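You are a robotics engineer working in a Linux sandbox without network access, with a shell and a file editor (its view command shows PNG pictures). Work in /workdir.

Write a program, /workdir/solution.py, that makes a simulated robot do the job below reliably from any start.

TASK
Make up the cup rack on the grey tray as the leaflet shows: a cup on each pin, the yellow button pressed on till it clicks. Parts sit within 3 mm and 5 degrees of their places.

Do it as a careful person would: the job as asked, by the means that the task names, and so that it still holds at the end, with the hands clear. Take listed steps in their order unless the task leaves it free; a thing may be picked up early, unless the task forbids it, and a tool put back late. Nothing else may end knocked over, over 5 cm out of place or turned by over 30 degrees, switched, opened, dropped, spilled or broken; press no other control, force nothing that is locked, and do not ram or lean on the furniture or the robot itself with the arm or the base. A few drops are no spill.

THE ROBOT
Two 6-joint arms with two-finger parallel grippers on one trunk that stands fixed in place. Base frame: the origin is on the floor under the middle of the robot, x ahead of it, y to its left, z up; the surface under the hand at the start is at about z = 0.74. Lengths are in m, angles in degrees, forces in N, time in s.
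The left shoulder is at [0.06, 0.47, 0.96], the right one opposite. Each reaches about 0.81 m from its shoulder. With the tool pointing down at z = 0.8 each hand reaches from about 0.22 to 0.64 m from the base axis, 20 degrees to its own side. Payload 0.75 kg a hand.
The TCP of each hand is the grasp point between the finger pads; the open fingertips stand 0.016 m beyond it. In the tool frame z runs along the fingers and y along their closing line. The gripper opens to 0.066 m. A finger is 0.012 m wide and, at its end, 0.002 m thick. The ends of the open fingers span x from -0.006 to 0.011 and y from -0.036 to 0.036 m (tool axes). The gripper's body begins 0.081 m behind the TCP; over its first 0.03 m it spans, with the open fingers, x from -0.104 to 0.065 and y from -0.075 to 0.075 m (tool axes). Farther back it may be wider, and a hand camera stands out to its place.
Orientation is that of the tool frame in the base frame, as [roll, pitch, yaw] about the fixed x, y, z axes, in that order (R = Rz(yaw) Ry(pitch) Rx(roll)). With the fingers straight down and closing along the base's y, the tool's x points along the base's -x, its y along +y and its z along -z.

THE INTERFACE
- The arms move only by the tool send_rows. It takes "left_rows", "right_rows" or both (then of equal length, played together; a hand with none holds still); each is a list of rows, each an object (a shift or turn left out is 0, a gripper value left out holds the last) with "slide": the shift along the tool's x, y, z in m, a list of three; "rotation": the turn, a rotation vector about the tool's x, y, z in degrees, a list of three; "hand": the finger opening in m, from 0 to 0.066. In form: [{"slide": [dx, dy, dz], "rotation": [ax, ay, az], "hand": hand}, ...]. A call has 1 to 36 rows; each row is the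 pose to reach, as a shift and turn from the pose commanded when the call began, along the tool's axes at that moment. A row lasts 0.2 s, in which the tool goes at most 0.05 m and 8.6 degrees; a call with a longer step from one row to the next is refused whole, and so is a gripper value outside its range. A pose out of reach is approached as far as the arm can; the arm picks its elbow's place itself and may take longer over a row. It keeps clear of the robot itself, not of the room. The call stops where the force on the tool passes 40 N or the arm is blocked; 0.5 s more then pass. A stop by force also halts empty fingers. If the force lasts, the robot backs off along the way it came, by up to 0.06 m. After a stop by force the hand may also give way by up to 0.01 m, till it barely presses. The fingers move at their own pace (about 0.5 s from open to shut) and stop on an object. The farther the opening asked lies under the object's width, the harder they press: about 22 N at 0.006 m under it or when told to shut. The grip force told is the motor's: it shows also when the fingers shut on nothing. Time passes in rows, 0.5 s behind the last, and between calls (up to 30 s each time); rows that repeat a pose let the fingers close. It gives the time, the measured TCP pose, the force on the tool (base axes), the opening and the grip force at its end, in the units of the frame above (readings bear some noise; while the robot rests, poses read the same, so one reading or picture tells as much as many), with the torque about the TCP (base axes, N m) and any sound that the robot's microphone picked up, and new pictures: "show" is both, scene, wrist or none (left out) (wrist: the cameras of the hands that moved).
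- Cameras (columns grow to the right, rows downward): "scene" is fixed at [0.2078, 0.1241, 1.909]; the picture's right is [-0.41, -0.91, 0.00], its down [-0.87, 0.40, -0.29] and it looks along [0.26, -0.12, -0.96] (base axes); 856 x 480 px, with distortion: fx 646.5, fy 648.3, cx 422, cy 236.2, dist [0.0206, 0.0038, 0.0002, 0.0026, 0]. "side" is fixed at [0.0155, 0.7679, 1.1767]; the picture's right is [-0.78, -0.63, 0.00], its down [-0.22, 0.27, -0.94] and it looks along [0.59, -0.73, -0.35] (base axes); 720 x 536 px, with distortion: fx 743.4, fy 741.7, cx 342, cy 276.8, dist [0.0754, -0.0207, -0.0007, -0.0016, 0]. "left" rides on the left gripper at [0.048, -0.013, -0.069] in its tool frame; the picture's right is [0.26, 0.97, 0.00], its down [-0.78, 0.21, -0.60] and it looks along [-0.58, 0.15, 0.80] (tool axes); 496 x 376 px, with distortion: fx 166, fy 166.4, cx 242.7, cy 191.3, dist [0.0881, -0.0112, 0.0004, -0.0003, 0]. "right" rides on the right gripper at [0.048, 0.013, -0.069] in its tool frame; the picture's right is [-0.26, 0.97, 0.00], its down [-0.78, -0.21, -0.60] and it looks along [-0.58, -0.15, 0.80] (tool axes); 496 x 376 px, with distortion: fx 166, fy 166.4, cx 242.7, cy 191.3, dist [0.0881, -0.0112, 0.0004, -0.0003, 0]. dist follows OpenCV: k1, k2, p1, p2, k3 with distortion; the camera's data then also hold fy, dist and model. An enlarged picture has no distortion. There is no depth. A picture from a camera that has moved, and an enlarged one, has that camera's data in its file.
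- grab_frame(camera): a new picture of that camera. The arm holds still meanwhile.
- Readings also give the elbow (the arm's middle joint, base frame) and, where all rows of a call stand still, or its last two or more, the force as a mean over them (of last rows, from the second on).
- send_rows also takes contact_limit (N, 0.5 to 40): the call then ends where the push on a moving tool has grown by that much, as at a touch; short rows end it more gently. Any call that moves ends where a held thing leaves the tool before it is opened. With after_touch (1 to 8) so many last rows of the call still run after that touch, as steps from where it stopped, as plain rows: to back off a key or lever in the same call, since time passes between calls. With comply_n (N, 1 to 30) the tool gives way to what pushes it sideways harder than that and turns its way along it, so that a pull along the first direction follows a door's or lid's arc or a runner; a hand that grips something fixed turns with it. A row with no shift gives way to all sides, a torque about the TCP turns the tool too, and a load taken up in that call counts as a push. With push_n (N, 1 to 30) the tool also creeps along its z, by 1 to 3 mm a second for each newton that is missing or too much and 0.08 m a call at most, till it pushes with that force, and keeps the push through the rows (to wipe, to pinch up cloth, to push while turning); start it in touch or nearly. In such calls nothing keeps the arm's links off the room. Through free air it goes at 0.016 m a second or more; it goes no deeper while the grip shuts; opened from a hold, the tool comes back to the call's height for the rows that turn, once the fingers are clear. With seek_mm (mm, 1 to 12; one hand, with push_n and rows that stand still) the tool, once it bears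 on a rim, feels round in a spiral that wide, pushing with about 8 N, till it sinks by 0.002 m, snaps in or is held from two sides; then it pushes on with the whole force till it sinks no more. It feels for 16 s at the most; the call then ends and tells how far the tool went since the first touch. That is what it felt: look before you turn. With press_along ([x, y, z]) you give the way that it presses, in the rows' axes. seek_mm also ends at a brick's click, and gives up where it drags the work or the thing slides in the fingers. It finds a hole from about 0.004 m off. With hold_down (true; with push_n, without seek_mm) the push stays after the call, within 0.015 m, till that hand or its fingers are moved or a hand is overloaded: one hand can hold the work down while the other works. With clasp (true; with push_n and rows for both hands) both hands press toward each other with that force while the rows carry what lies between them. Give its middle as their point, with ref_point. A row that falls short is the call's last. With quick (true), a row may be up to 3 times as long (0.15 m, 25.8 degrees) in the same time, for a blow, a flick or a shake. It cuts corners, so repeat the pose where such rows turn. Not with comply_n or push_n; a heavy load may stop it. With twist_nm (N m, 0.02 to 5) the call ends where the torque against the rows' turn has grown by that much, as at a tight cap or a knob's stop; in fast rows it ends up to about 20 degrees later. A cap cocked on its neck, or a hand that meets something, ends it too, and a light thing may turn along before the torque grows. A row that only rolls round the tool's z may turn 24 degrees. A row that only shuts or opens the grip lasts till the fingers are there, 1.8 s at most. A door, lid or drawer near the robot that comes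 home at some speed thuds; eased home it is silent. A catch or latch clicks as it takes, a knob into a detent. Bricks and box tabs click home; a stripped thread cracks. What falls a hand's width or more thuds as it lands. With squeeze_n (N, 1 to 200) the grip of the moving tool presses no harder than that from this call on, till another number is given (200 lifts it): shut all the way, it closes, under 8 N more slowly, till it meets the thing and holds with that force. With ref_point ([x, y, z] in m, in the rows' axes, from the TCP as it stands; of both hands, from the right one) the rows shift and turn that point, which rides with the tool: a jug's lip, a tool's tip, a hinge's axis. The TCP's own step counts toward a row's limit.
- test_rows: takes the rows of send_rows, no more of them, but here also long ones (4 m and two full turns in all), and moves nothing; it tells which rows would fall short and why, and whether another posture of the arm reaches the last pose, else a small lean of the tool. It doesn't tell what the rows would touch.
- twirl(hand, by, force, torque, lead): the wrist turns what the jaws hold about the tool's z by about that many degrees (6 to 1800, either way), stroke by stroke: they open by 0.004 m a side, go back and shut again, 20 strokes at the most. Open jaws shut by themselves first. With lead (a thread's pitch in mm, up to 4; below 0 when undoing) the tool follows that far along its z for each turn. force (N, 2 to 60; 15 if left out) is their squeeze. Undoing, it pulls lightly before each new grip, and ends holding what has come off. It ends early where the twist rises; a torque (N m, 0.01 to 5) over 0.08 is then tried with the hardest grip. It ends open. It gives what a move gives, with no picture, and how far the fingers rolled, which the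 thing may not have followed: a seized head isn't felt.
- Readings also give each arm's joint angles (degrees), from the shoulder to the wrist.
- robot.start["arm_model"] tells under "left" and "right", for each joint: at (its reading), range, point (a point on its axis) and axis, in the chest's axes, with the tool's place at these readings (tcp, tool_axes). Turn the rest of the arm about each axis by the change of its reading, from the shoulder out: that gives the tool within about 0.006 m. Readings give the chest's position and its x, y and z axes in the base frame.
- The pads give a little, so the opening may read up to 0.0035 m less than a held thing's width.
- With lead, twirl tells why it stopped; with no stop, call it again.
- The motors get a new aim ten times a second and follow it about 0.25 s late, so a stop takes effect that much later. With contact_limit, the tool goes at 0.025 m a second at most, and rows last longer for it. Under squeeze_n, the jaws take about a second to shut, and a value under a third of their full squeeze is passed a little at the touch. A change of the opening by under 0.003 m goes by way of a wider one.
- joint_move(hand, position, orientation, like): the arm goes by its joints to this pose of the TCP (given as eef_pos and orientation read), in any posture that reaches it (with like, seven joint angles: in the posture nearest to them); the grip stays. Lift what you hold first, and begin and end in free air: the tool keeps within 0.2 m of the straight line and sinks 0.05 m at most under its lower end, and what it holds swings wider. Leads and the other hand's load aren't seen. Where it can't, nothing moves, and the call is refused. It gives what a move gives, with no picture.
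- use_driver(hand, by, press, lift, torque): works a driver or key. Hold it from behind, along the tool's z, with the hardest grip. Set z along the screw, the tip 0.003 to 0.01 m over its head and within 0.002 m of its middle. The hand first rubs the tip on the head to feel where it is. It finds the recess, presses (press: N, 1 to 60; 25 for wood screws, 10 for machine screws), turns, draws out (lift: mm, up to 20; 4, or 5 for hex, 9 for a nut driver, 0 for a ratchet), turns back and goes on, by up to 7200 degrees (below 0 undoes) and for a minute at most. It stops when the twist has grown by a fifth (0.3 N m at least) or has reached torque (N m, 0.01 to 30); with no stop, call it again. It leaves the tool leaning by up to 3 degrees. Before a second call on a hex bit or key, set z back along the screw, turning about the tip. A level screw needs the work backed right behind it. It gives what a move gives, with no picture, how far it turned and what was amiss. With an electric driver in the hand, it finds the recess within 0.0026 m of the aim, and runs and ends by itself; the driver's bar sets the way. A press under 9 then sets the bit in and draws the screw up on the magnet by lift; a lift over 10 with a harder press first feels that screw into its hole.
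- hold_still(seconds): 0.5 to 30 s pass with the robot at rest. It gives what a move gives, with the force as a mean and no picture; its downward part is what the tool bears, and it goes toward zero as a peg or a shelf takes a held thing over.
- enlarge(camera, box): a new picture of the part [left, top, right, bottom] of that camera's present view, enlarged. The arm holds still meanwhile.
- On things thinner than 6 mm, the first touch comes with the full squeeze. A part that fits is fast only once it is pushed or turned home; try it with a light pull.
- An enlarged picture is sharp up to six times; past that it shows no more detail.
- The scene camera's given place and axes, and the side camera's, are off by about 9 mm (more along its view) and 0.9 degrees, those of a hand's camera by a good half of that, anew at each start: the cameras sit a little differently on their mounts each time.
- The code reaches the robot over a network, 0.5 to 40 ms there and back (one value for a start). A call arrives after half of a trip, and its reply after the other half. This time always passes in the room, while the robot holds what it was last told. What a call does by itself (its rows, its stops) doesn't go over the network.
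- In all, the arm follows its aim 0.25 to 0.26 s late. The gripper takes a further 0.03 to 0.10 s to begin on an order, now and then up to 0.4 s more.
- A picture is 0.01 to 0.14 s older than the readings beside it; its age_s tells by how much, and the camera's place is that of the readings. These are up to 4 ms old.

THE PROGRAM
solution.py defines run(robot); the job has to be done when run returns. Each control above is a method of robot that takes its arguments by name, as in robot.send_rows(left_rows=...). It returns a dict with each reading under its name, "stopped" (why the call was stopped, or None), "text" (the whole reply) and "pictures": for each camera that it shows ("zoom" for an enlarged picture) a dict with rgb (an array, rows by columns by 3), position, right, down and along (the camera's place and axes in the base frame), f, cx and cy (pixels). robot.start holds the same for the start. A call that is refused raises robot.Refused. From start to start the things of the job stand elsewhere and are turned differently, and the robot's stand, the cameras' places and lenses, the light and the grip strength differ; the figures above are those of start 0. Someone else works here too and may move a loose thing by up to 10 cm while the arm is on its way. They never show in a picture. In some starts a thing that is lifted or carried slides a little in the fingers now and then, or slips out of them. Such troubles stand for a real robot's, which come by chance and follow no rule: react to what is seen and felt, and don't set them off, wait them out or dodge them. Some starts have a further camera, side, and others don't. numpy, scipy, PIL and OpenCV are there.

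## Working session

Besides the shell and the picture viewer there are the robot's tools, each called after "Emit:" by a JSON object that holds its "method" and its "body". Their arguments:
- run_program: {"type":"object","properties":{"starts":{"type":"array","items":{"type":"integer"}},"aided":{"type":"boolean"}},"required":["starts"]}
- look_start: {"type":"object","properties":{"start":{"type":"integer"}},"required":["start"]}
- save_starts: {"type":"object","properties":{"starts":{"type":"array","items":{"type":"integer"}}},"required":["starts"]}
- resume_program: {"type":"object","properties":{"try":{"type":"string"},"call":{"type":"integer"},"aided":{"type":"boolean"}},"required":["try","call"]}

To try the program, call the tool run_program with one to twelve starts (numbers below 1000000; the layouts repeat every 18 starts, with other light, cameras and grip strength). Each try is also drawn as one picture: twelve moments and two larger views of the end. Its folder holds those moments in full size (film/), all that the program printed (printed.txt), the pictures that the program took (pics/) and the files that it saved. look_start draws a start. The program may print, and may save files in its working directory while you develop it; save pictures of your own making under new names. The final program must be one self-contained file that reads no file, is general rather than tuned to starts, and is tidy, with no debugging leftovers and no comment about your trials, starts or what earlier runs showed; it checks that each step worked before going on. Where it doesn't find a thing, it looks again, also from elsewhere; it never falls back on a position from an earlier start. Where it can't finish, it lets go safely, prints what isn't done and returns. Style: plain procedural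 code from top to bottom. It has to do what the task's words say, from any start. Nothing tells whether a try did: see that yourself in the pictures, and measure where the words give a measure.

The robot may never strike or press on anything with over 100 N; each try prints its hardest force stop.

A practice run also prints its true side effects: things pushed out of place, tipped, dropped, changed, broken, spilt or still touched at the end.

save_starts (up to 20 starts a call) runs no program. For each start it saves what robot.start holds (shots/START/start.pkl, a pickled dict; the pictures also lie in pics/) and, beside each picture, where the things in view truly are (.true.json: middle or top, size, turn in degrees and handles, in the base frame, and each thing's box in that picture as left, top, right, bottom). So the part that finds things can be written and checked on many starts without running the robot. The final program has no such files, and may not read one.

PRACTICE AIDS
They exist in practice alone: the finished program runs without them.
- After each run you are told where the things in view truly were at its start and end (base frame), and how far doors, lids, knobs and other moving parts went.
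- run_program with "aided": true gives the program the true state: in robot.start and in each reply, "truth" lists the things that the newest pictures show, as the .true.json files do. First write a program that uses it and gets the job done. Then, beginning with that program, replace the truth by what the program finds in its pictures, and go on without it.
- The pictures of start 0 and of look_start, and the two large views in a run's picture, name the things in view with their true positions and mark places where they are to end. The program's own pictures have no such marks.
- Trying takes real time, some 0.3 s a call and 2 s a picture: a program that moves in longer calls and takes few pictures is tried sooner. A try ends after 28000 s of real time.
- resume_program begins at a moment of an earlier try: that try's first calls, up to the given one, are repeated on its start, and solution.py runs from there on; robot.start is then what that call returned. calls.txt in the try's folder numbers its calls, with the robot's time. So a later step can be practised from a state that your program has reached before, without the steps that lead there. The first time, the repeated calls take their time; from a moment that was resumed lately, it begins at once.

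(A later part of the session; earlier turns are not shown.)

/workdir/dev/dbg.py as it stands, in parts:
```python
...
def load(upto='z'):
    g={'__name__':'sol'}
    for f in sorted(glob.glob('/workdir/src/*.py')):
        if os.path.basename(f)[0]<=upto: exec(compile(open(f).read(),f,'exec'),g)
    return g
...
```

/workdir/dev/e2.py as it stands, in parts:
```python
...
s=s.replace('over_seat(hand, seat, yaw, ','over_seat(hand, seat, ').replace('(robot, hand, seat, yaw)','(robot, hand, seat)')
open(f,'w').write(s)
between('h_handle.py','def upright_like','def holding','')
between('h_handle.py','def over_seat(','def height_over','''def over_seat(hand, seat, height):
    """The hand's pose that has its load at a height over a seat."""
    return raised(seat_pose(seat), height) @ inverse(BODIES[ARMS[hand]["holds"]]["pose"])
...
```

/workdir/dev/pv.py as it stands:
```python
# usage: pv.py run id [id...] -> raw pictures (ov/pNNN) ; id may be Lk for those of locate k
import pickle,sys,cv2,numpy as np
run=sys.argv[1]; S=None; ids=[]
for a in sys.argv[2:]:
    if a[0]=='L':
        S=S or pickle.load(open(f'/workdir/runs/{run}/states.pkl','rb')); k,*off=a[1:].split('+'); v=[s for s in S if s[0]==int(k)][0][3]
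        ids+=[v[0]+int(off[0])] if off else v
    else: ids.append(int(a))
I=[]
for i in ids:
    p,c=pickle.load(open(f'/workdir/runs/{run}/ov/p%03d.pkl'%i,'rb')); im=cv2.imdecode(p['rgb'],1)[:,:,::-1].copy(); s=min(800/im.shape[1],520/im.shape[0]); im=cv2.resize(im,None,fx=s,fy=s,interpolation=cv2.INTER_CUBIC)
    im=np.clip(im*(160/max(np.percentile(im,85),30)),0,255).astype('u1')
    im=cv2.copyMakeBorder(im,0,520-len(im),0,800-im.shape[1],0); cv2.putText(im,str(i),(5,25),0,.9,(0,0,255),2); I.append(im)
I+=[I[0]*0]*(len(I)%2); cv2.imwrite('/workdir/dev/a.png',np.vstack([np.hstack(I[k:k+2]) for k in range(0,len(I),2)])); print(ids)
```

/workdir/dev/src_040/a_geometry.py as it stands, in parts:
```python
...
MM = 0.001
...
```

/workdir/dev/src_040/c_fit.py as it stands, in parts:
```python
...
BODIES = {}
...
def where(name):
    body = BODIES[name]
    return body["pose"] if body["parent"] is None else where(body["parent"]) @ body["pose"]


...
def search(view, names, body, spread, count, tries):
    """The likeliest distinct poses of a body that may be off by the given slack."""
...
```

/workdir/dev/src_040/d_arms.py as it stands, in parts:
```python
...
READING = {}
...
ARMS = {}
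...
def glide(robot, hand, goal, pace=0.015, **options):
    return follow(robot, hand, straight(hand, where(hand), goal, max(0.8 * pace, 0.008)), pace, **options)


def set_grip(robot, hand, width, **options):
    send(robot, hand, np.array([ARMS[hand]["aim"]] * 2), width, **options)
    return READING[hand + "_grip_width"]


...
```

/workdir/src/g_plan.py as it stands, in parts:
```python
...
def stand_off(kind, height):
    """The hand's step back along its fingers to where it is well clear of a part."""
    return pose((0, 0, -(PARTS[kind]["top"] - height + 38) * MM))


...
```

```bash
cd /workdir; awk '/^\[193 .*>> try_plan/{f=1} f{print} /== survey/{if(f)exit}' runs/046_start223/trace.txt | cut -c1-250 | tail -60
```

```text
[193 c603 1305s] << travel (True, 'left')
[194 c605 1307s]   locate left 0.92 step [-0.3 -0.4 -0.6  0.1 -0.1 -0. ] sd [1.3 1.6 1.  0.2 0.1 0.3] cup 3:292/0.9
[194 c606 1308s]     send_rows l {'n': 2} t832 [697.2 221.7 850.9] F [-12.3, 5.3, 2.0] w58.3 0.0   
[194 c606 1308s]       err [-2.   1.9 -4.1] dq [-0.1 -0.3  5.9  5.3  0.7 -1.4] q [-20.  54.  51.  -5.  40.   1.] way [-1  1 -1  1  1  1]
[194 c607 1309s]     send_rows l {'n': 2} t833 [699.2 218.1 854.8] F [-13.6, 4.9, 0.5] w58.3 0.2   
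[194 c607 1309s]       err [-0.1 -1.6 -0.5] dq [ 0.1  1.4 -1.5 -7.9 -0.5  6. ] q [-20.  54.  50.  -6.  40.   2.] way [-1  1 -1 -1 -1  1]
[194 c608 1310s]     send_rows l {'n': 4} t834 [714.4 213.1 830.4] F [-19.4, 8.2, 2.4] w58.3 0.0   
[194 c608 1310s]       err [-1.1  0.2 -1.7] dq [-0.1 -1.3  5.4 -0.7 -2.6  1.5] q [-20.  61.  40.  -5.  43.   1.] way [-1  1 -1  1  1 -1]
[195 c610 1312s]   locate left 0.89 step [-0.2 -0.2  0.6 -0.   0.1  0. ] sd [0.9 1.1 0.7 0.2 0.1 0.3] cup 3:316/0.9
[195 c611 1312s]     send_rows l {'n': 2} t835 [720.1 211.2 822.6] F [-20.5, 7.5, 1.8] w58.3 0.0   
[195 c611 1312s]       err [-0.7  0.3 -1.1] dq [-0.7  0.8 -0.8  4.   3.1 -6.1] q [-20.  64.  36.  -5.  44.   0.] way [ 1  1 -1  1  1 -1]
[195 c611 1312s] << approach True
[195 c612 1313s]     send_rows l {'n': 2} t836 [720.5 211.1 822.6] F [-17.0, 7.0, 0.9] w39.6 21.5   
[195 c613 1317s]     send_rows l {'n': 14} t840 [719.6 211.2 856. ] F [-0.1, -0.2, -6.5] w39.6 21.0   
[195 c613 1317s]       err [-1.4  0.8 -6.7] dq [ 0.4  6.8 -3.   0.3  1.9 -4.6] q [-20.  63.  32.  -5.  50.  -0.] way [ 1 -1 -1  1  1 -1]
[195 c613 1317s] << pick True
[196 c614 1318s]   locate cup 3 0.85 step [ 0.2 -0.9  1.4 -0.5 -0.1 -0. ] sd [0.2 0.2 0.2 0.3 0.2 1.5] cup 3:133/0.9
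[196 c615 1323s]     send_rows l {'n': 25} t845 [ 487.6  -13.4 1020.1] F [18.0, -15.1, 3.0] w39.6 20.6   
[196 c615 1323s]       err [ 0.2 -3.3  4.3] dq [-2.6  1.1 -8.4  1.3  1.4  3.9] q [-42.  41.  44. -24.  64.  34.] way [-1 -1  1 -1 -1  1]
[196 c615 1323s] << travel (True, 'left')
[197 c617 1325s]   locate cup 3 0.83 step [ 0.2 -0.  -0.3  0.2  0.   0. ] sd [0.1 0.1 0.2 0.2 0.1 1.5] cup 3:208/0.8
[198 c617 1325s]   locate left 0.74 step [-0.4 -0.4  0.9  0.   0.2 -0. ] sd [1.  1.2 0.8 0.2 0.1 0.3] tray:169/0.9 bar:100/0.6 pin 1:76/0.6 cup 1:14/0.8 cup 2:84/0.8 cup 4:123/0.7
[198 c618 1327s]     send_rows l {'n': 3} t847 [ 489.6   -8.3 1005.9] F [16.1, -15.2, 2.6] w39.6 20.6   
[198 c618 1327s]       err [1.6 0.4 1.2] dq [ 0.7  0.3 -2.5  1.   0.7  2.9] q [-42.  40.  49. -24.  61.  35.] way [ 1 -1  1 -1 -1  1]
[199 c620 1329s]   locate cup 3 0.85 step [-0.  0. -0.  0. -0.  0.] sd [0.1 0.1 0.2 0.2 0.1 1.5] cup 3:208/0.9
[200 c620 1329s]   locate left 0.82 step [-0.3 -0.  -0.4 -0.1  0.1 -0. ] sd [0.8 1.  0.7 0.2 0.1 0.2] tray:217/0.9 bar:102/0.7 pin 1:95/0.8 cup 1:22/0.9 cup 2:60/0.8 pin 4:41/0.8 cup 4:121/0.8
[200 c621 1330s]     send_rows l {'n': 3} t848 [489.9  -8.5 998.1] F [14.6, -13.9, 2.6] w39.6 21.1   
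[200 c621 1330s]       err [1.7 0.5 2. ] dq [-0.2 -0.2 -3.5  4.9  1.  -4.2] q [-42.  40.  50. -25.  59.  36.] way [ 1 -1  1 -1 -1  1]
[200 c622 1332s]       trim 1.8 -> 0.5 in 1 z 1.4
[200 c622 1332s] << centre True
[200 c623 1336s]     send_rows l {'n': 8} t851 [486.9  -8.7 980.6] F [-3.5, 3.6, 0.2] w39.6 20.6   
[200 c623 1336s]       err [-2.6  0.2 -0.7] dq [-0.3 -3.2  7.1 -4.2 -1.5  4. ] q [-42.  39.  54. -26.  57.  38.] way [-1  1  1 -1 -1  1]
[200 c624 1339s]     send_rows l {'n': 5} t853 [488.3  -8.5 949.3] F [0.9, 0.4, 3.1] w39.6 20.9   
[200 c624 1339s]       err [-1.7  0.2  2. ] dq [-0.  -5.4  7.  -3.4 -2.5  1.6] q [-42.  40.  59. -28.  51.  40.] way [-1  1  1 -1 -1  1]
[200 c626 1342s]       trim 1.6 -> 0.4 in 2 z 0.3
[201 c628 1345s]   locate cup 3 0.86 step [-0.  -0.2  0.1 -0.2  0.   0.1] sd [0.1 0.1 0.2 0.2 0.1 1.5] cup 3:219/0.9
[202 c628 1345s]   locate left 0.82 step [-0.1 -0.   0.2  0.1  0.2 -0. ] sd [0.9 1.1 0.7 0.2 0.1 0.2] tray:278/0.9 bar:126/0.7 pin 1:29/0.8 cup 2:27/0.8 cup 4:60/0.8 cup 5:33/1.0
[202 c629 1347s]     send_rows l {'n': 5} t856 [492.   -9.2 915. ] F [1.2, -2.6, 3.1] w38.9 19.6   
[202 c629 1347s]       err [ 1.6 -0.6  1.7] dq [ 0.5  1.1 -4.8  1.7  1.5 -5.5] q [-42.  42.  61. -29.  47.  42.] way [ 1  1  1 -1 -1  1]
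[202 c636 1364s]       trim 1.7 -> 0.6 in 7 z 0.4
[203 c638 1366s]   locate cup 3 0.82 step [-0.2  1.2 -6.1  0.6  0.1  0.1] sd [0.1 0.2 0.1 0.1 0.1 1.5] cup 3:283/0.8
[203 c638 1366s] << SLID cup 3 True [-0.2  1.2 -6.1  0.6  0.1]
[204 c638 1366s]   locate left 0.80 step [ 0.1  0.2  0.1  0.   0.  -0. ] sd [0.8 1.  0.6 0.2 0.1 0.2] tray:253/0.9 bar:126/0.7 cup 2:20/0.8 cup 4:118/0.8 cup 5:76/0.8
[204 c643 1379s]       trim 1.1 -> 0.3 in 5 z 39.8
[204 c643 1379s] << off_seat cup 3 0.6 [ 0.   0.5  0.3  0.3 -0.2]
[204 c643 1379s] << lower (True, array([ 0. ,  0.5,  0.3,  0.3, -0.2]))
[204 c644 1381s]     send_rows l {'squeeze_n': 1, 'n': 2} t869 [486.8 -12.2 913.1] F [4.6, -3.3, 3.0] w39.6 1.5   
[204 c645 1387s]     send_rows l {'n': 2} t871 [485.1 -13.4 913. ] F [2.1, 0.3, 7.8] w43.9 1.6   
[204 c646 1391s]     send_rows l {'squeeze_n': 200, 'n': 2} t872 [484.9 -13.2 912.5] F [3.5, -3.2, 3.0] w54.7 0.0   
[204 c647 1399s]     send_rows l {'n': 8} t874 [465.2  11.4 949.6] F [9.6, -9.4, -1.7] w54.7 0.1   
[204 c647 1399s]       err [-10.2  -3.4  -3.3] dq [-7.8 -1.9  6.6 -1.9  6.2  4.6] q [-41.  34.  69. -30.  49.  44.] way [ 1 -1  1 -1  1  1]
[205 c649 1403s]   locate left 0.58 step [ 1.5  2.4  0.7  0.1 -0.4 -0.1] sd [0.6 0.8 0.5 0.1 0.1 0.2] tray:308/0.8 bar:172/0.7 block:30/0.7 pin 1:25/0.3 cup 1:47/0.6 cup 2:64/0.4 cup 3:260/0.5 pin 4:35/0.5 cup 4:148/0.4 cup 5:163/0.5
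[206 c649 1406s]   locate left 0.58 step [ 1.8  3.7  0.5  0.2 -0.4  0. ] sd [0.7 1.  0.6 0.2 0.1 0.2] tray:308/0.8 bar:170/0.7 block:30/0.7 pin 1:24/0.3 cup 1:47/0.6 cup 2:64/0.5 cup 3:259/0.5 pin 4:32/0.5 cup 4:148/0.4 cup 5:163/0.6
[206 c649 1406s] << off_seat cup 3 3.3 [ 2.9  1.6  0.  -0.2  1.1]
[206 c649 1406s] << try_plan (True, 'cup 3')
[206 c650 1450s]     send_rows l {'n': 36} t886 [ 173.4  756.9 1077.2] F [2.5, 7.0, 2.6] w54.7 0.1   
[206 c651 1454s]     send_rows l {'n': 4} t887 [ 173.2  756.8 1077.1] F [2.9, 6.1, 3.7] w54.7 0.0   
[206 c651 1454s]       err [ 0.9 -2.5  8.1] dq [ -2.8 -10.2  -4.8  -0.6   4.8  -0.6] q [ 71. -16. 104.  -4.  82.  -3.] way [ 1 -1  1  1  1 -1]
[206 c651 1454s] << travel (True, 'left')
[207 c654 1460s] == survey tray:180/0.61 leaflet:189/0.84 block:103/0.93 cup 1:112/0.24!! cup 2:107/0.77 cup 3:116/0.22!! cup 4:108/0.14!! cup 5:116/0.25!! pin 1:174/0.22!! pin 2:174/0.25!! pin 4:174/0.11!! pin 5:175/0.28!! button:114/0.65 pin 1:174/
```

```bash
cd /workdir/dev; python3 pv.py 046_start222 L171+1 L173+0 L173+1 L175+0 L175+1 L177+2
```

```text
[227, 228, 229, 230, 231, 234]
```

View /workdir/dev/a.png

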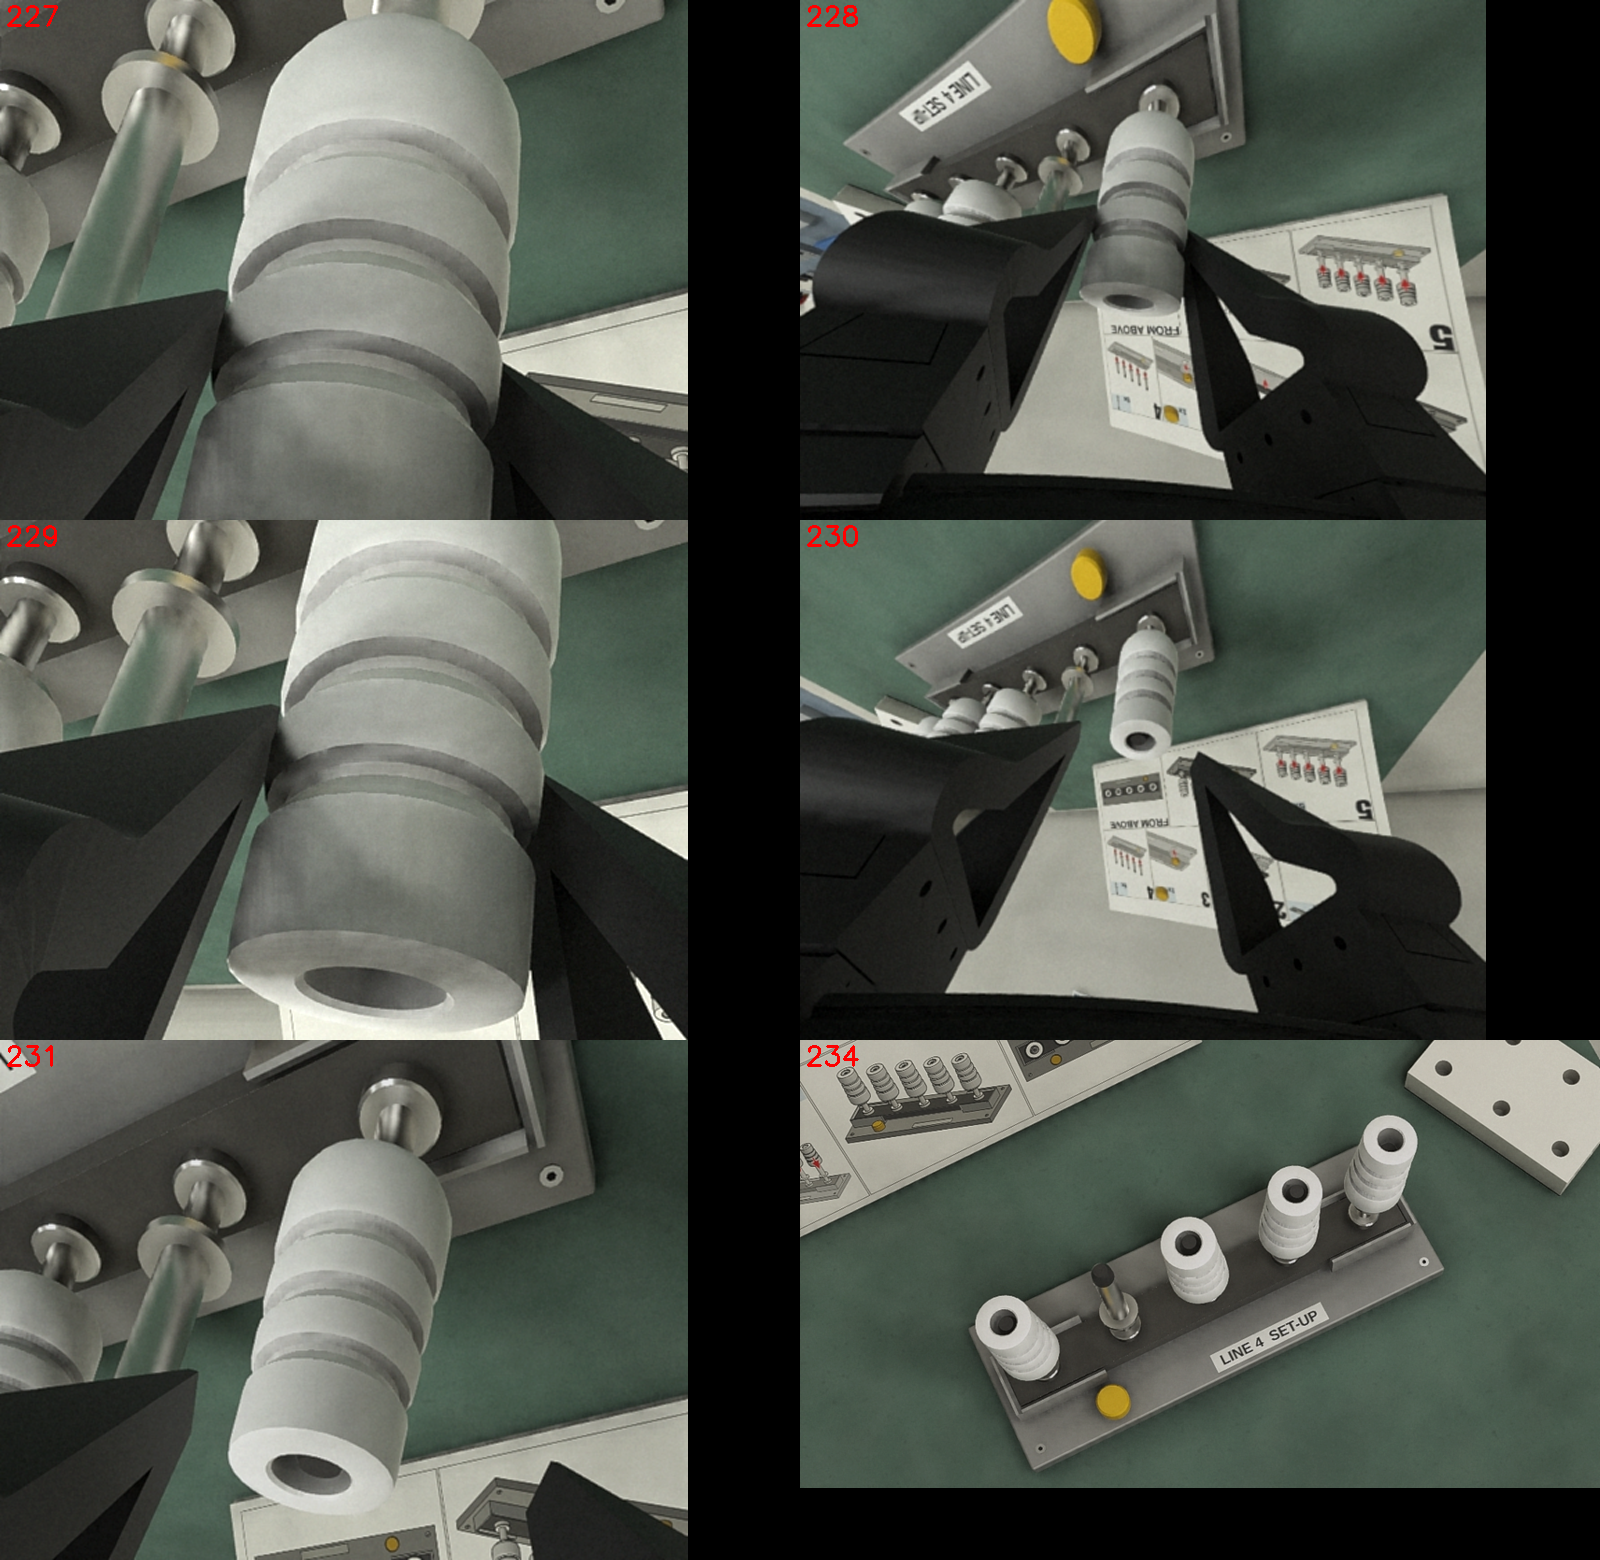

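```bash
cd /workdir/dev; cat > act.py <<'E'
# per step: wall seconds of the calls from the first 'centre True' to the next survey
import re,sys,glob
for run in sys.argv[2:]:
  for f in sorted(glob.glob('/workdir/runs/%s*/trace.txt'%run)):
    print(f.split('/')[-2]); out=None; last=0; lt=0
    for l in open(f):
        m=re.match(r'\[(\d+) c(\d+) (\d+)s\]\s*(.*)',l)
        if not m: continue
        w=int(m[3]); s=m[4]
        if s.startswith('>> try_plan') and 'name=' in s:
            name=re.search(r'hand=(\w)\w+ name=(\w+ ?\d?) .*lean=(\S+) seat (\w+ ?\d?)',s).groups(); out=None
        if s.startswith('<< centre True') and out is None: out=[]
        if out is not None:
            if s.startswith('send_rows'):
                n=int(re.search(r"'n': (\d+)",s)[1]); out.append(('S' if "'squeeze_n': 1," in s else '')+'%d/%d'%(w-last,n))
            if s.startswith('trim'): out.append('t%d/%s'%(w-last,s.split()[5]))
            if s.startswith('== survey'):
                if name[1].startswith(sys.argv[1]) and name[3][:4]!='None': print('  ',*name,' '.join(out),'!!'*('!!' in s))
                out=None
        last=w
E
python3 act.py cup 046_start22[0-6] 046_start219 046_start23 | cut -c1-150
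```

```text
046_start220
   r cup 1 20 pin 3 2/5 3/5 t7/4 2/5 S3/2 2/2 1/2 2/11 5/31 
   r cup 4 20 pin 5 2/8 2/5 3/5 t4/2 t11/5 S1/2 1/2 1/2 2/11 6/34 
   l cup 3 12 pin 4 3/6 3/5 3/5 S2/2 2/2 1/2 3/10 7/36 2/1 
   l cup 5 33 pin 2 2/6 4/6 4/5 S3/2 2/2 1/2 1/8 5/36 1/7 !!
   l cup 2 27 pin 1 1/6 2/5 2/5 t1/1 S3/2 2/2 1/2 2/8 5/36 1/2 
046_start221
   l cup 5 20 pin 5 2/5 4/5 t2/2 3/5 t1/1 S2/2 1/2 1/2 2/11 5/33 
   r cup 4 20 pin 4 2/5 3/5 4/5 S3/2 1/2 1/2 2/11 4/34 
   l cup 1 20 pin 3 4/8 2/5 3/5 S2/2 2/2 1/2 2/11 6/36 1/1 
   l cup 3 37 pin 2 3/5 5/6 t7/3 5/5 t3/2 S2/2 2/2 0/2 2/10 5/36 1/7 
   l cup 2 27 pin 1 1/5 1/5 1/3 3/3 t3/2 2/6 4/6 t2/1 5/5 S3/2 3/2 1/2 2/8 7/36 2/5 
046_start222
   r cup 4 20 pin 3 4/6 3/5 3/5 S2/2 1/2 1/2 3/11 6/31 
   r cup 2 20 pin 5 2/5 2/5 t3/2 2/5 t4/2 S2/2 2/2 0/2 2/11 6/34 
   r cup 1 20 pin 2 2/6 4/6 t9/4 3/5 t1/1 t9/4 S2/2 2/2 1/2 2/11 5/36 1/2 
   l cup 5 27 pin 4 2/6 2/5 t2/1 5/5 t2/1 S3/2 7/2 10/2 16/10 59/36 4/2 !!
046_start223
   r cup 1 20 pin 5 3/5 3/5 4/5 t6/3 t2/1 S1/2 1/2 1/2 3/11 5/30 
   r cup 2 20 pin 3 2/5 3/5 2/5 t1/1 S2/2 2/2 1/2 2/10 7/34 
   l cup 4 44 pin 4 2/5 5/6 t4/2 5/5 S3/2 4/2 1/2 1/8 7/36 2/11 
   l cup 5 20 pin 2 1/6 2/5 t1/1 3/5 S3/2 1/2 1/2 3/10 5/36 2/1 
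   l cup 3 37 pin 1 4/8 3/5 t3/2 2/5 t17/7 t13/5 S2/2 6/2 4/2 8/8 44/36 4/4 !!
046_start224
   l cup 5 20 pin 5 2/5 4/5 t13/5 3/5 t4/2 S2/2 2/2 1/2 2/11 6/33 
   r cup 2 20 pin 3 2/8 3/5 t6/3 2/5 S2/2 2/2 1/2 2/11 7/36 !!
   l cup 4 12 pin 2 2/7 5/7 t5/2 3/5 S3/2 1/2 2/2 2/10 7/36 1/2 
   l cup 1 33 pin 4 3/6 4/6 t4/2 4/5 t5/2 S1/2 1/2 1/2 3/10 6/36 1/9 
   l cup 3 20 pin 1 1/5 3/5 t2/1 2/6 t1/1 S4/2 2/2 0/2 2/10 6/36 1/4 
046_start225
   r cup 5 20 pin 5 2/5 4/5 t10/6 3/5 t4/2 S2/2 2/2 1/2 2/11 5/32 
   l cup 2 20 pin 3 2/5 3/5 3/5 S2/2 2/2 1/2 2/11 5/32 
   l cup 4 37 pin 4 2/6 3/6 2/3 2/3 t1/1 3/6 t8/3 S3/2 2/2 1/2 2/10 6/36 2/5 
   l cup 3 20 pin 2 2/5 2/6 t2/2 2/5 t2/1 S1/2 2/2 1/2 2/11 5/35 
   l cup 1 27 pin 1 2/5 3/6 t3/2 3/5 t5/3 S3/2 1/2 1/2 1/8 6/36 1/2 
046_start226
   r cup 2 20 pin 3 2/5 4/5 t2/1 2/5 S2/2 2/2 0/2 3/11 5/31 
   r cup 1 20 pin 5 2/6 2/5 2/5 S2/2 2/2 1/2 2/10 6/33 
   l cup 5 44 pin 2 3/5 3/6 t3/1 6/5 t9/4 S3/2 2/2 0/2 2/8 7/36 3/14 
   l cup 3 33 pin 4 2/6 2/5 t5/3 2/5 t1/1 S4/2 3/2 0/2 2/10 7/36 1/5 
   l cup 4 20 pin 1 3/5 3/5 t4/2 5/5 t4/2 S4/2 2/2 1/2 2/10 6/36 1/3 
046_start219
   r cup 1 20 pin 3 4/5 2/5 t1/1 3/5 t2/1 S3/2 2/2 1/2 2/11 5/31 
   r cup 3 20 pin 5 3/5 4/5 t6/3 3/5 t3/1 t4/1 S2/2 1/2 1/2 3/11 6/34 
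   l cup 2 44 pin 2 3/4 4/6 t2/1 6/5 t13/5 S1/2 3/2 1/2 2/8 7/36 2/12 
   l cup 5 20 pin 4 3/6 2/5 4/5 t4/2 S1/2 2/2 3/2 2/10 8/36 0/2 
   l cup 4 33 pin 1 2/5 3/6 t6/3 3/5 2/2 S3/2 2/2 1/2 1/8 5/36 3/4 
046_start230
   l cup 3 20 pin 3 2/5 4/5 t2/1 3/5 t2/1 S2/2 3/2 1/2 3/11 5/29 
   l cup 2 12 pin 5 2/6 2/5 3/5 t6/3 S2/2 1/2 2/2 2/10 6/32 
   l cup 5 12 pin 4 3/5 4/6 4/5 t2/1 S2/2 2/2 2/2 2/10 6/36 
   l cup 4 20 pin 2 1/5 1/5 t1/1 3/7 t1/1 S2/2 2/2 0/2 3/11 6/36 2/2 
   l cup 1 33 pin 1 3/5 4/6 t12/9 4/6 t3/2 S3/2 1/2 2/2 1/8 4/36 1/6 
046_start234
   l cup 1 20 pin 3 2/5 2/5 3/5 S2/2 2/2 2/2 2/11 7/34 
   r cup 5 20 pin 5 2/5 3/5 t2/1 3/5 S2/2 2/2 1/2 2/11 5/34 
   l cup 2 12 pin 2 3/6 5/5 t7/3 4/6 t3/1 S3/2 1/2 1/2 2/10 6/36 1/3 
   l cup 4 33 pin 4 1/6 3/5 5/6 t2/1 S4/2 3/2 1/2 2/10 6/36 3/9 
   l cup 3 20 pin 1 2/5 2/6 t0/1 2/5 t2/1 S3/2 1/2 1/2 1/10 5/36 2/5 
```

```bash
cd /workdir; cat dev/res.py; cat dev/build.py; sed -n '568,584p' runs/046_start222/calls.txt | cut -c1-330; ls runs/046_start222/film; ls dev | tr '\n' ' '; nproc
```

```text
import pickle, json
def run(robot):
    cases=json.load(open('/workdir/dev/case.json')); r,number=cases[:2]; drop=cases[2] if len(cases)>2 else None
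    S=pickle.load(open('/workdir/runs/%s/states.pkl'%r,'rb')); e=[s for s in S if s[0]==number][0]
    BODIES.update(e[1]); ARMS.update(e[2])
    for a in ARMS.values(): a.setdefault('aim known',False); a.setdefault('camera found',True)
    for n,p in e[-1].items(): BODIES[n]['pose']=p
    good=[s for s in S if s[0]<=number and s[5]=={} and all(b['pose'][2,3]>-1 and (b['kind'] not in ROUND or b['pose'][2,2]>.9) for b in s[1].values())][-1]
    p,c=pickle.load(open('/workdir/runs/%s/ov/p%03d.pkl'%(r,good[3][0]),'rb')); p['rgb']=cv2.imdecode(p['rgb'],1); LAST_SEEN['image']=make_view(p,c)['image']
    take(robot.hold_still(seconds=0.5))
    if drop:
        fo=follow; todo=list(drop)
        def dropping(robot,hand,path,*a,**k):
            if not (todo and ARMS[hand]['holds'] and len(path)==3 and 'width' in k): return fo(robot,hand,path,*a,**k)
            share=todo.pop(0)
            if share is None: return fo(robot,hand,path,*a,**k)
            stops=np.array([ARMS[hand]['joints'],*path]); n=int(share); mid=stops[n]+(share-n)*(stops[n+1]-stops[n])
            fo(robot,hand,list(path[:n])+[mid],*a,**k); say('>> try_plan DROP at',where(ARMS[hand]['holds'])[:3,3]*1e3); set_grip(robot,hand,OPEN); set_grip(robot,hand,0); return False
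        globals()['follow']=dropping
    failures=0
    for _ in range(int(open('/workdir/dev/steps').read())):
        survey(robot)
        if not undone() or failures>3: break
        failures=0 if next_step(robot) else failures+1
    for hand in HANDS: park(robot,hand)
    print(undone())
import sys,glob,os
# usage: build.py [upto] [extra files...]
upto=sys.argv[1] if len(sys.argv)>1 else 'z'
s=''.join(open(f).read() for f in sorted(glob.glob('/workdir/src/*.py')) if os.path.basename(f)[0]<=upto)
for f in sys.argv[2:]: s+='\n'+open(f).read()
open('/workdir/solution.py','w').write(s.rstrip()+'\n'); compile(s,'solution.py','exec'); print(len(s.splitlines()),'lines')
568 761.0 s send_rows
569 761.1 s grab_frame
570 761.1 s enlarge
571 763.1 s send_rows
572 764.0 s send_rows
573 764.1 s grab_frame
574 764.1 s enlarge
575 765.5 s send_rows
576 766.9 s send_rows
577 768.9 s send_rows
578 771.4 s send_rows
579 771.4 s grab_frame
580 771.5 s enlarge
581 784.1 s send_rows
582 785.0 s send_rows
583 785.1 s grab_frame
584 785.2 s enlarge
00_0s.png
01_71s.png
02_158s.png
03_238s.png
04_413s.png
05_604s.png
06_771s.png
07_982s.png
08_1291s.png
09_1431s.png
10_1664s.png
11_1825s.png
a.log a.png ab.py act.py b.log b.png ba.py build.py but.log case.json cup.log cups.py dbg.py e1.py e2.py e3.py explib.py fix1.py harness.py mon.log mont.py o1.txt o2.txt ov.py plot.py prof.py pv.py res.py solution_017.py speed.py src_037 src_038 src_040 steps sub.py sum.sh sv.py t1.py t10.py t11.py t12.py t13.py t14.py t15.py t16.py t17.out t17.py t18.py t19.py t2.pkl t2.py t20.py t21.py t22.py t23.py t24.py t25.py t26.py t27.out t27.py t28.py t29.py t3.py t30.py t31.py t32.py t33.py t34.py t35.py t36.py t37.py t38.py t39.py t4.py t5.py t6.py t7.py t8.py t9.py trim.py w0.pkl watch.py x1.py x2.py x3.py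 x4.py x5.py xlib.py xs.py z0.pkl 2
```

```bash
cd /workdir/dev; cat > drift.py <<'E'
# hand drift during release of cups
import re,sys,glob,numpy as np
np.set_printoptions(precision=1,suppress=True,linewidth=200)
for run in sys.argv[1:]:
  for f in sorted(glob.glob('/workdir/runs/%s*/trace.txt'%run)):
    L=open(f).read().split('\n'); name=''; o=[]
    for i,l in enumerate(L):
        if '>> try_plan' in l and 'name=' in l: name=l
        if "'squeeze_n': 1," in l and 'name=cup' in name and 'seat pin' in name and 'send_rows' in L[i+3]:
            P=[np.array(re.search(r't\d+ \[([^\]]*)\]',L[i+k])[1].split(),float) for k in range(3)]
            dq=re.search(r'dq \[\s*(\S+)',L[i+4])[1]; off=re.search(r'off_seat cup \d (\S+)',L[i-2])
            o.append('%.1f/%s/%s'%(np.linalg.norm((P[2]-P[0])[:2]),dq,off and off[1]))
    print(f.split('/')[-2],'  '.join(o))
E
python3 drift.py 040 046
```

```text
040_start209 0.3/-2.6/4.2  1.6/-0.8/5.1  1.6/-0.4/5.7  0.4/0.3/3.4  1.0/-1.1/4.3
040_start210 0.3/1.5/5.7  0.1/0.8/7.6  0.4/-5.2/5.5  0.4/-2.4/6.3  2.5/-2.6/9.9
040_start211 0.4/-1.7/6.2  0.5/2./7.1  1.1/-1.1/9.1  0.9/-1.4/6.4  0.2/-1./7.3
040_start212 1.7/-0.4/6.0  0.8/-2.8/5.8  0.8/-2.3/4.0  1.5/-2.3/2.1  0.3/-1.6/4.2
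040_start213 0.2/-1.2/5.3  0.7/1.6/4.5  2.1/-2.9/7.2  1.1/-0.3/3.5  1.7/2.4/3.2
040_start214 0.2/1.2/5.0  0.2/2.2/4.4  0.6/1.1/6.7  0.6/-2./4.5  0.9/0.7/6.8
040_start215 1.1/-0.1/5.1  0.7/-0.1/4.3  0.9/1.3/6.3  0.2/-0.5/5.1  0.7/-0.1/5.1
040_start216 
040_start217 0.8/-0.9/7.4  0.5/0.1/6.4  1.4/0.8/7.4  1.3/0.1/3.9  0.5/-0.4/5.6
040_start218 0.1/2.5/5.5  0.3/-3./5.7  0.4/-0.8/6.5  2.4/2./5.6  0.2/-0.8/5.5
046_start219 1.5/-1.7/6.2  0.6/1.8/5.9  0.2/0.3/2.0  0.3/0.4/3.7  0.3/-0.4/7.0
046_start220 1.1/-0.4/7.2  0.1/1.9/1.6  0.8/0.9/5.1  0.9/-0.4/7.3  0.3/-0.7/6.0
046_start221 0.6/1.2/3.8  0.5/0.2/6.1  0.8/-0.6/5.9  1.1/0.4/1.7  1.8/-2.8/6.0
046_start222 1.5/0.6/6.3  0.1/1.8/3.1  1.1/-0.2/3.7  5.1/-0.1/4.0
046_start223 0.1/2./4.3  0.4/0.1/5.7  0.4/-1.7/6.4  1.7/-0.5/2.4  2.1/-7.8/0.6
046_start224 0.4/0.6/5.0  1.0/-1.3/8.2  1.1/-1.9/6.3  0.4/-2.4/5.3  0.7/-1.9/2.2
046_start225 0.1/-1.3/4.8  1.5/1.5/7.0  1.0/-1.6/6.8  0.2/0.9/5.7  1.3/1.3/4.6
046_start226 0.5/0.3/5.1  0.9/1./8.0  0.7/-1.7/2.7  1.2/-0.3/7.2  1.3/-0.7/4.3
046_start230 0.9/0.1/6.2  1.7/-2.1/3.8  0.4/-1.3/6.7  0.2/0.4/1.5  2.1/-1.6/5.5
046_start234 1.0/-0.5/6.5  0.4/-1.4/7.2  0.7/-1.4/4.6  0.0/-1.8/7.1  0.6/-0.9/7.4
```

```bash
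cd /workdir; cat dev/watch.py | head -40; ls runs | tr '\n' ' ' | cut -c1-1500; for f in dev/x1.py dev/x2.py; do head -30 $f; done
```

```text
import time, numpy as np
def watch(robot,label,n,dt):
    for k in range(n):
        r=robot.grab_frame(camera='scene')
        T=sorted([t for t in r['truth'] if t['name'] in('mandrel pin','rack bar')],key=lambda t:(t['name'],t['centre'][1]))
        print(label,k,*['%d,%d,%d/%s'%(*np.round(np.array(t['centre'])*1e3),t.get('tilt')) for t in T])
        time.sleep(dt)
from scipy.spatial.transform import Rotation
def mv(robot,d,n=4,hand='right',**k):
    r=robot.hold_still(seconds=0.5); R=Rotation.from_euler('xyz',r[hand+'_orientation'],degrees=True).as_matrix(); d=R.T@np.array(d)*1e-3
    r=robot.send_rows(**{hand+'_rows':[{'slide':(d*min(i+1,n)/n).tolist()} for i in range(n+1)]},**k); print('  moved',r[hand+'_eef_pos'],r[hand+'_wrist_force'],r['stopped'])
def grip(robot,ws,hand='right',**k):
    r=robot.send_rows(**{hand+'_rows':[{'hand':w*1e-3} for w in ws]},**k); print('  grip',r[hand+'_grip_width'],r[hand+'_grip_force'])
002_start1 003_start0 004_start0 005_start0 006_start0 007_start0 008_start0 009_start4 010_start5 011_start4 011_start5 011_start8 012_start17 012_start4 012_start5 012_start6 012_start8 013_start8 014_start8 015_start17 015_start5 015_start6 015_start8 016_start0 016_start17 016_start6 016_start8 017_start19 017_start22 017_start26 017_start32 018_start32 019_start32 020_start32 021_start32 022_start32 023_start32 024_start32 025_start32 026_start35 026_start36 026_start40 026_start41 026_start42 026_start44 026_start45 026_start50 027_start109 027_start110 027_start111 027_start115 027_start118 027_start119 027_start120 027_start121 027_start123 027_start124 027_start125 027_start126 028_start109 029_start109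 030_start109 031_start109 032_start109 033_start109 034_start109 035_start109 036_start109 037_start109 038_start123 039_start118 039_start119 040_start209 040_start210 040_start211 040_start212 040_start213 040_start214 040_start215 040_start216 040_start217 040_start218 041_start35 042_start35 043_start217 044_start217 045_start217 046_start219 046_start220 046_start221 046_start222 046_start223 046_start224 046_start225 046_start226 046_start230 046_start234 
def run(robot):
    begin(robot); h='left'; B=where('bar')
    for off in (0,40,80,120):
        attach('bar',None); B=where('bar'); az=heading(-B[:3,1])
        G=grip_pose(carry(B,[0,off*MM,.011]),az,15)
        go(robot,h,raised(G,.07),width=OPEN); sight(h,hand_views(robot,h),{'bar':slack((4,4,0),(0,0,2))})
        B=where('bar'); az=heading(-B[:3,1]); G=grip_pose(carry(B,[0,off*MM,.011]),az,15)
        go(robot,h,raised(G,.02),.02); go(robot,h,G,.01); sight(h,hand_views(robot,h)); say('at grip',_six(inverse(G)@where(h)))
        say('w',set_grip(robot,h,0)); attach('bar',h); P=BODIES['bar']['pose']
        go(robot,h,raised(G,.03),.01); v=hand_views(robot,h); held_fit(h,v,'bar'); sight(h,v); say('OFF',off,'bar',_six(inverse(B)@where('bar')),'slip',_six(inverse(P)@BODIES['bar']['pose']))
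        take(robot.hold_still(seconds=4)); v=hand_views(robot,h); held_fit(h,v,'bar'); sight(h,v); say('later',off,'bar',_six(inverse(B)@where('bar')),'slip',_six(inverse(P)@BODIES['bar']['pose']))
        go(robot,h,raised(G,-.002),.01,free=False); set_grip(robot,h,OPEN); attach('bar',None,B); go(robot,h,raised(G,.07),.02)
    T=read_pose(h); say('aim',_six(inverse(T)@ARMS[h]['aim']))
    r=take(robot.joint_move(hand=h,position=READING[h+'_eef_pos'],orientation=READING[h+'_orientation'],like=READING[h+'_joint angles'])); say(r['text']); say('after jm',_six(inverse(T)@read_pose(h)))
    ARMS[h]['aim']=T; ARMS[h]['way']*=0
    go(robot,h,raised(G,.25)); go(robot,h,raised(G,.1)); go(robot,h,raised(G,.25))
def show(p): say('PLAN',{k:v for k,v in p.items() if k not in('grip','end')},'lean %.0f'%np.degrees(np.arccos(-p['grip'][2,2])) if 'grip' in p else '')
def check(robot,h,name,seat):
    v=hand_views(robot,h,None if name=='bar' else corners_of(name)); sight(h,v,{name:slack((1.5,1.5,4),(1,1,.5))}); say('CHECK',name,_six(inverse(seat_pose(seat))@where(name))); attach(name,seat[0],seat_pose(seat))
def run(robot):
    begin(robot)
    P=np.array([where(n)[:3,3] for n in named('pin')]); R=where('pin1')[:3,:3]; L=P@R; c=R@((L.min(0)+L.max(0))/2); add_body('block','block',pose([*c[:2],.74],R@turn('z',90*(np.ptp(L[:,0])>np.ptp(L[:,1])))))
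    add_body('stand','stand',pose([0,0,.74])); add_body('leaflet','leaflet',pose(where('tray')[:3,3]+(.235,0,0)))
    seat=('tray',pose((0,0,.02))); p=plan_bar(where('bar'),seat_pose(seat),*bar_grips(),.035); show(p)
    if p['cost']>4.5:
        q=plan_slide(seat_pose(seat),p['cost']-1.5)
        if 'end' in q:
            show(q); say('slid',slide_bar(robot,q),_six(inverse(q['end'])@where('bar'))); p=plan_bar(where('bar'),seat_pose(seat),*bar_grips(),.035); show(p)
    h=p['hand']
    if not pick(robot,p): return say('no pick')
    say('lifted',_six(inverse(p['grip'])@inverse(BODIES['bar']['pose'])))
    ok=put(robot,p,seat,.022,1.5*MM); say('put',ok,_six(inverse(p['grip'])@inverse(BODIES['bar']['pose'])))
    let_go(robot,h,seat,10); check(robot,h,'bar',seat)
    if not ok: return
    for y in (-140,-70):
        seat=('bar',pose((0,y*MM,MM))); p=min([plan_round(n,seat_pose(seat)[:3,3],.037) for n in named('pin') if not BODIES[n]['parent']],key=lambda p:p['cost']); show(p); h=p['hand']
        if not pick(robot,p): return say('no pick')
        ok=put(robot,p,seat,.017,.7*MM); say('put',ok,height_over(p['name'],seat)*1e3); let_go(robot,h,seat,p['height']); check(robot,h,p['name'],seat)
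    seat=(p['name'],pose((0,0,.058))); p=min([plan_round(n,seat_pose(seat)[:3,3],.105) for n in named('cup')],key=lambda p:p['cost']); show(p); h=p['hand']
    if not pick(robot,p): return say('no pick')
    ok=put(robot,p,seat,.085,1.5*MM); say('put',ok,height_over(p['name'],seat)*1e3); let_go(robot,h,seat,p['height']); check(robot,h,p['name'],seat)
    seat=('tray',pose(np.r_[STUD,18]*MM)); p=plan_round('button',seat_pose(seat)[:3,3],.03); show(p); h=p['hand']
    if not pick(robot,p): return say('no pick')
    ok=put(robot,p,seat,.009,.7*MM); say('put',ok,height_over(p['name'],seat)*1e3)
    G=shifted(where(h),(seat_pose(seat)-where('button'))[:3,3])
    for d in (3,6,9,12,15,18,21):
```

```bash
cd /workdir; cat > dev/jit.py <<'E'
import pickle, json, time
def restore(robot,r,number):
    S=pickle.load(open('/workdir/runs/%s/states.pkl'%r,'rb')); e=[s for s in S if s[0]==number][0]
    BODIES.update(e[1]); ARMS.update(e[2])
    for n,p in e[-1].items(): BODIES[n]['pose']=p
    READING.update(robot.start)
def watch(robot,label,n,dt):
    for k in range(n):
        t0=time.time(); r=robot.grab_frame(camera='scene')
        T=sorted([t for t in r['truth'] if t['name'] in('mandrel pin','rack bar','grey set-up tray') or t['name']=='trimmed cup' and t['centre'][2]>.8],key=lambda t:(t['name'],t['centre'][1]))
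        if k==0 and label=='before': print(T[:3])
        print(label,'%.1f w%.0f'%(r['time'],time.time()-t0),*['%s%.1f,%.1f,%.1f/%s/%s'%(t['name'][0],*(np.array(t['centre'])*1e3),t.get('tilt'),t.get('yaw',t.get('turn'))) for t in T],flush=True)
        if dt: time.sleep(dt)
E
cat > dev/e4.py <<'E'
def run(robot):
    restore(robot,'046_start222',174); hand='left'
    watch(robot,'before',2,0)
    w=set_grip(robot,hand,0,squeeze_n=1); watch(robot,'light',2,0)
    set_grip(robot,hand,w+4*MM); watch(robot,'open',2,0)
    set_grip(robot,hand,55*MM,squeeze_n=200); watch(robot,'wide',2,0)
    ARMS[hand].update(holds=None,bears=0); glide(robot,hand,where(hand)@stand_off('cup',56),0.012)
    watch(robot,'off',4,0); watch(robot,'later',6,3)
E
python3 dev/build.py z dev/jit.py dev/e4.py dev/harness.py
```

```text
2105 lines
```

Emit:
{"method": "resume_program", "body": {"try": "046_start222", "call": 574, "aided": true}}

```text
start 222: the program crashed; ended at 764 s after 1 calls; force stops 3, the hardest at 40 N; side effects: mk cup3 is still touched; picture: runs/047_start222/film.png
truly, at the start (base frame, m): rack bar middle [0.668, -0.135, 0.749], turned -96.0 degrees; mandrel pin middle [0.533, -0.407, 0.824], turned -62.0 degrees; trimmed cup middle [0.365, -0.056, 0.784], turned 116.0 degrees; mandrel pin middle [0.586, -0.379, 0.824], turned -62.0 degrees; trimmed cup middle [0.46, 0.304, 0.784], turned -116.0 degrees; mandrel pin middle [0.639, -0.351, 0.824], turned -62.0 degrees; trimmed cup middle [0.474, 0.202, 0.784], turned -106.0 degrees; mandrel pin middle [0.587, -0.446, 0.824], turned -62.0 degrees; trimmed cup middle [0.561, 0.235, 0.784], turned -85.0 degrees; mandrel pin middle [0.64, -0.418, 0.824], turned -62.0 degrees; trimmed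 cup middle [0.343, 0.07, 0.784], turned 67.0 degrees; lot button middle [0.439, -0.327, 0.748], turned 140.0 degrees; grey set-up tray middle [0.538, -0.09, 0.761], turned -90.0 degrees; pin block middle [0.6, -0.405, 0.755], turned -62.0 degrees
truly, at the end (base frame, m): rack bar middle [0.537, -0.091, 0.769], turned -90.0 degrees; mandrel pin middle [0.537, -0.231, 0.832], turned -46.0 degrees; trimmed cup middle [0.536, -0.162, 0.863], turned 140.0 degrees; mandrel pin middle [0.537, -0.091, 0.832], turned -69.0 degrees; trimmed cup middle [0.46, 0.304, 0.784], turned -116.0 degrees; mandrel pin middle [0.537, -0.021, 0.832], turned -64.0 degrees; trimmed cup middle [0.536, -0.092, 0.863], turned -103.0 degrees; mandrel pin middle [0.537, -0.161, 0.832], turned -55.0 degrees; trimmed cup middle [0.536, 0.05, 0.868], turned -118.0 degrees; mandrel pin middle [0.537, 0.049, 0.833], turned -30.0 degrees; trimmed cup middle [0.536, -0.23, 0.863], turned 32.0 degrees; lot button middle [0.492, 0.015, 0.766], turned -165.0 degrees; grey set-up tray middle [0.538, -0.09, 0.761], turned -90.0 degrees; leaflet middle [0.838, 0.039, 0.873], turned -86.0 degrees
truly, parts that move: brown mailer right front ear turns from 90 (shut) to 0 (open) degrees: -0 at the start, -0 to -0 on the way, -0 at the end
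[{'name': 'grey set-up tray', 'centre': [0.538, -0.09, 0.761], 'size': [0.37, 0.13, 0.042], 'yaw': -90.0, 'tilt': 0, 'foot_top_z': [0.74, 0.782]}, {'name': 'mandrel pin', 'centre': [0.537, -0.231, 0.832], 'size': [0.03, 0.03, 0.143], 'yaw': -46.0, 'tilt': 0, 'foot_top_z': [0.761, 0.904]}, {'name': 'mandrel pin', 'centre': [0.537, -0.161, 0.832], 'size': [0.03, 0.03, 0.143], 'yaw': -55.0, 'tilt': 0, 'foot_top_z': [0.761, 0.904]}]
Traceback (most recent call last):
  File "solution.py", line 2103, in run
    try: _run(_Robot(robot))
         ~~~~^^^^^^^^^^^^^^^
  File "solution.py", line 2002, in run
    watch(robot,'before',2,0)
    ~~~~~^^^^^^^^^^^^^^^^^^^^
  File "solution.py", line 1997, in watch
    print(label,'%.1f w%.0f'%(r['time'],time.time()-t0),*['%s%.1f,%.1f,%.1f/%s/%s'%(t['name'][0],*(np.array(t['centre'])*1e3),t.get('tilt'),t.get('yaw',t.get('turn'))) for t in T],flush=True)
                              ~^^^^^^^^
KeyError: 'time'
```

```bash
cd /workdir; sed -i "s/'%.1f w%.0f'%(r\['time'\],time.time()-t0)/'%.1f w%.0f'%(READING['time'],time.time()-t0)/; s/if k==0 and label=='before': print(T\[:3\])/pass/; s/%s%.1f,%.1f,%.1f/%s%.0f,%.0f,%.0f/" dev/jit.py; python3 dev/build.py z dev/jit.py dev/e4.py dev/harness.py
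```

```text
2105 lines
```

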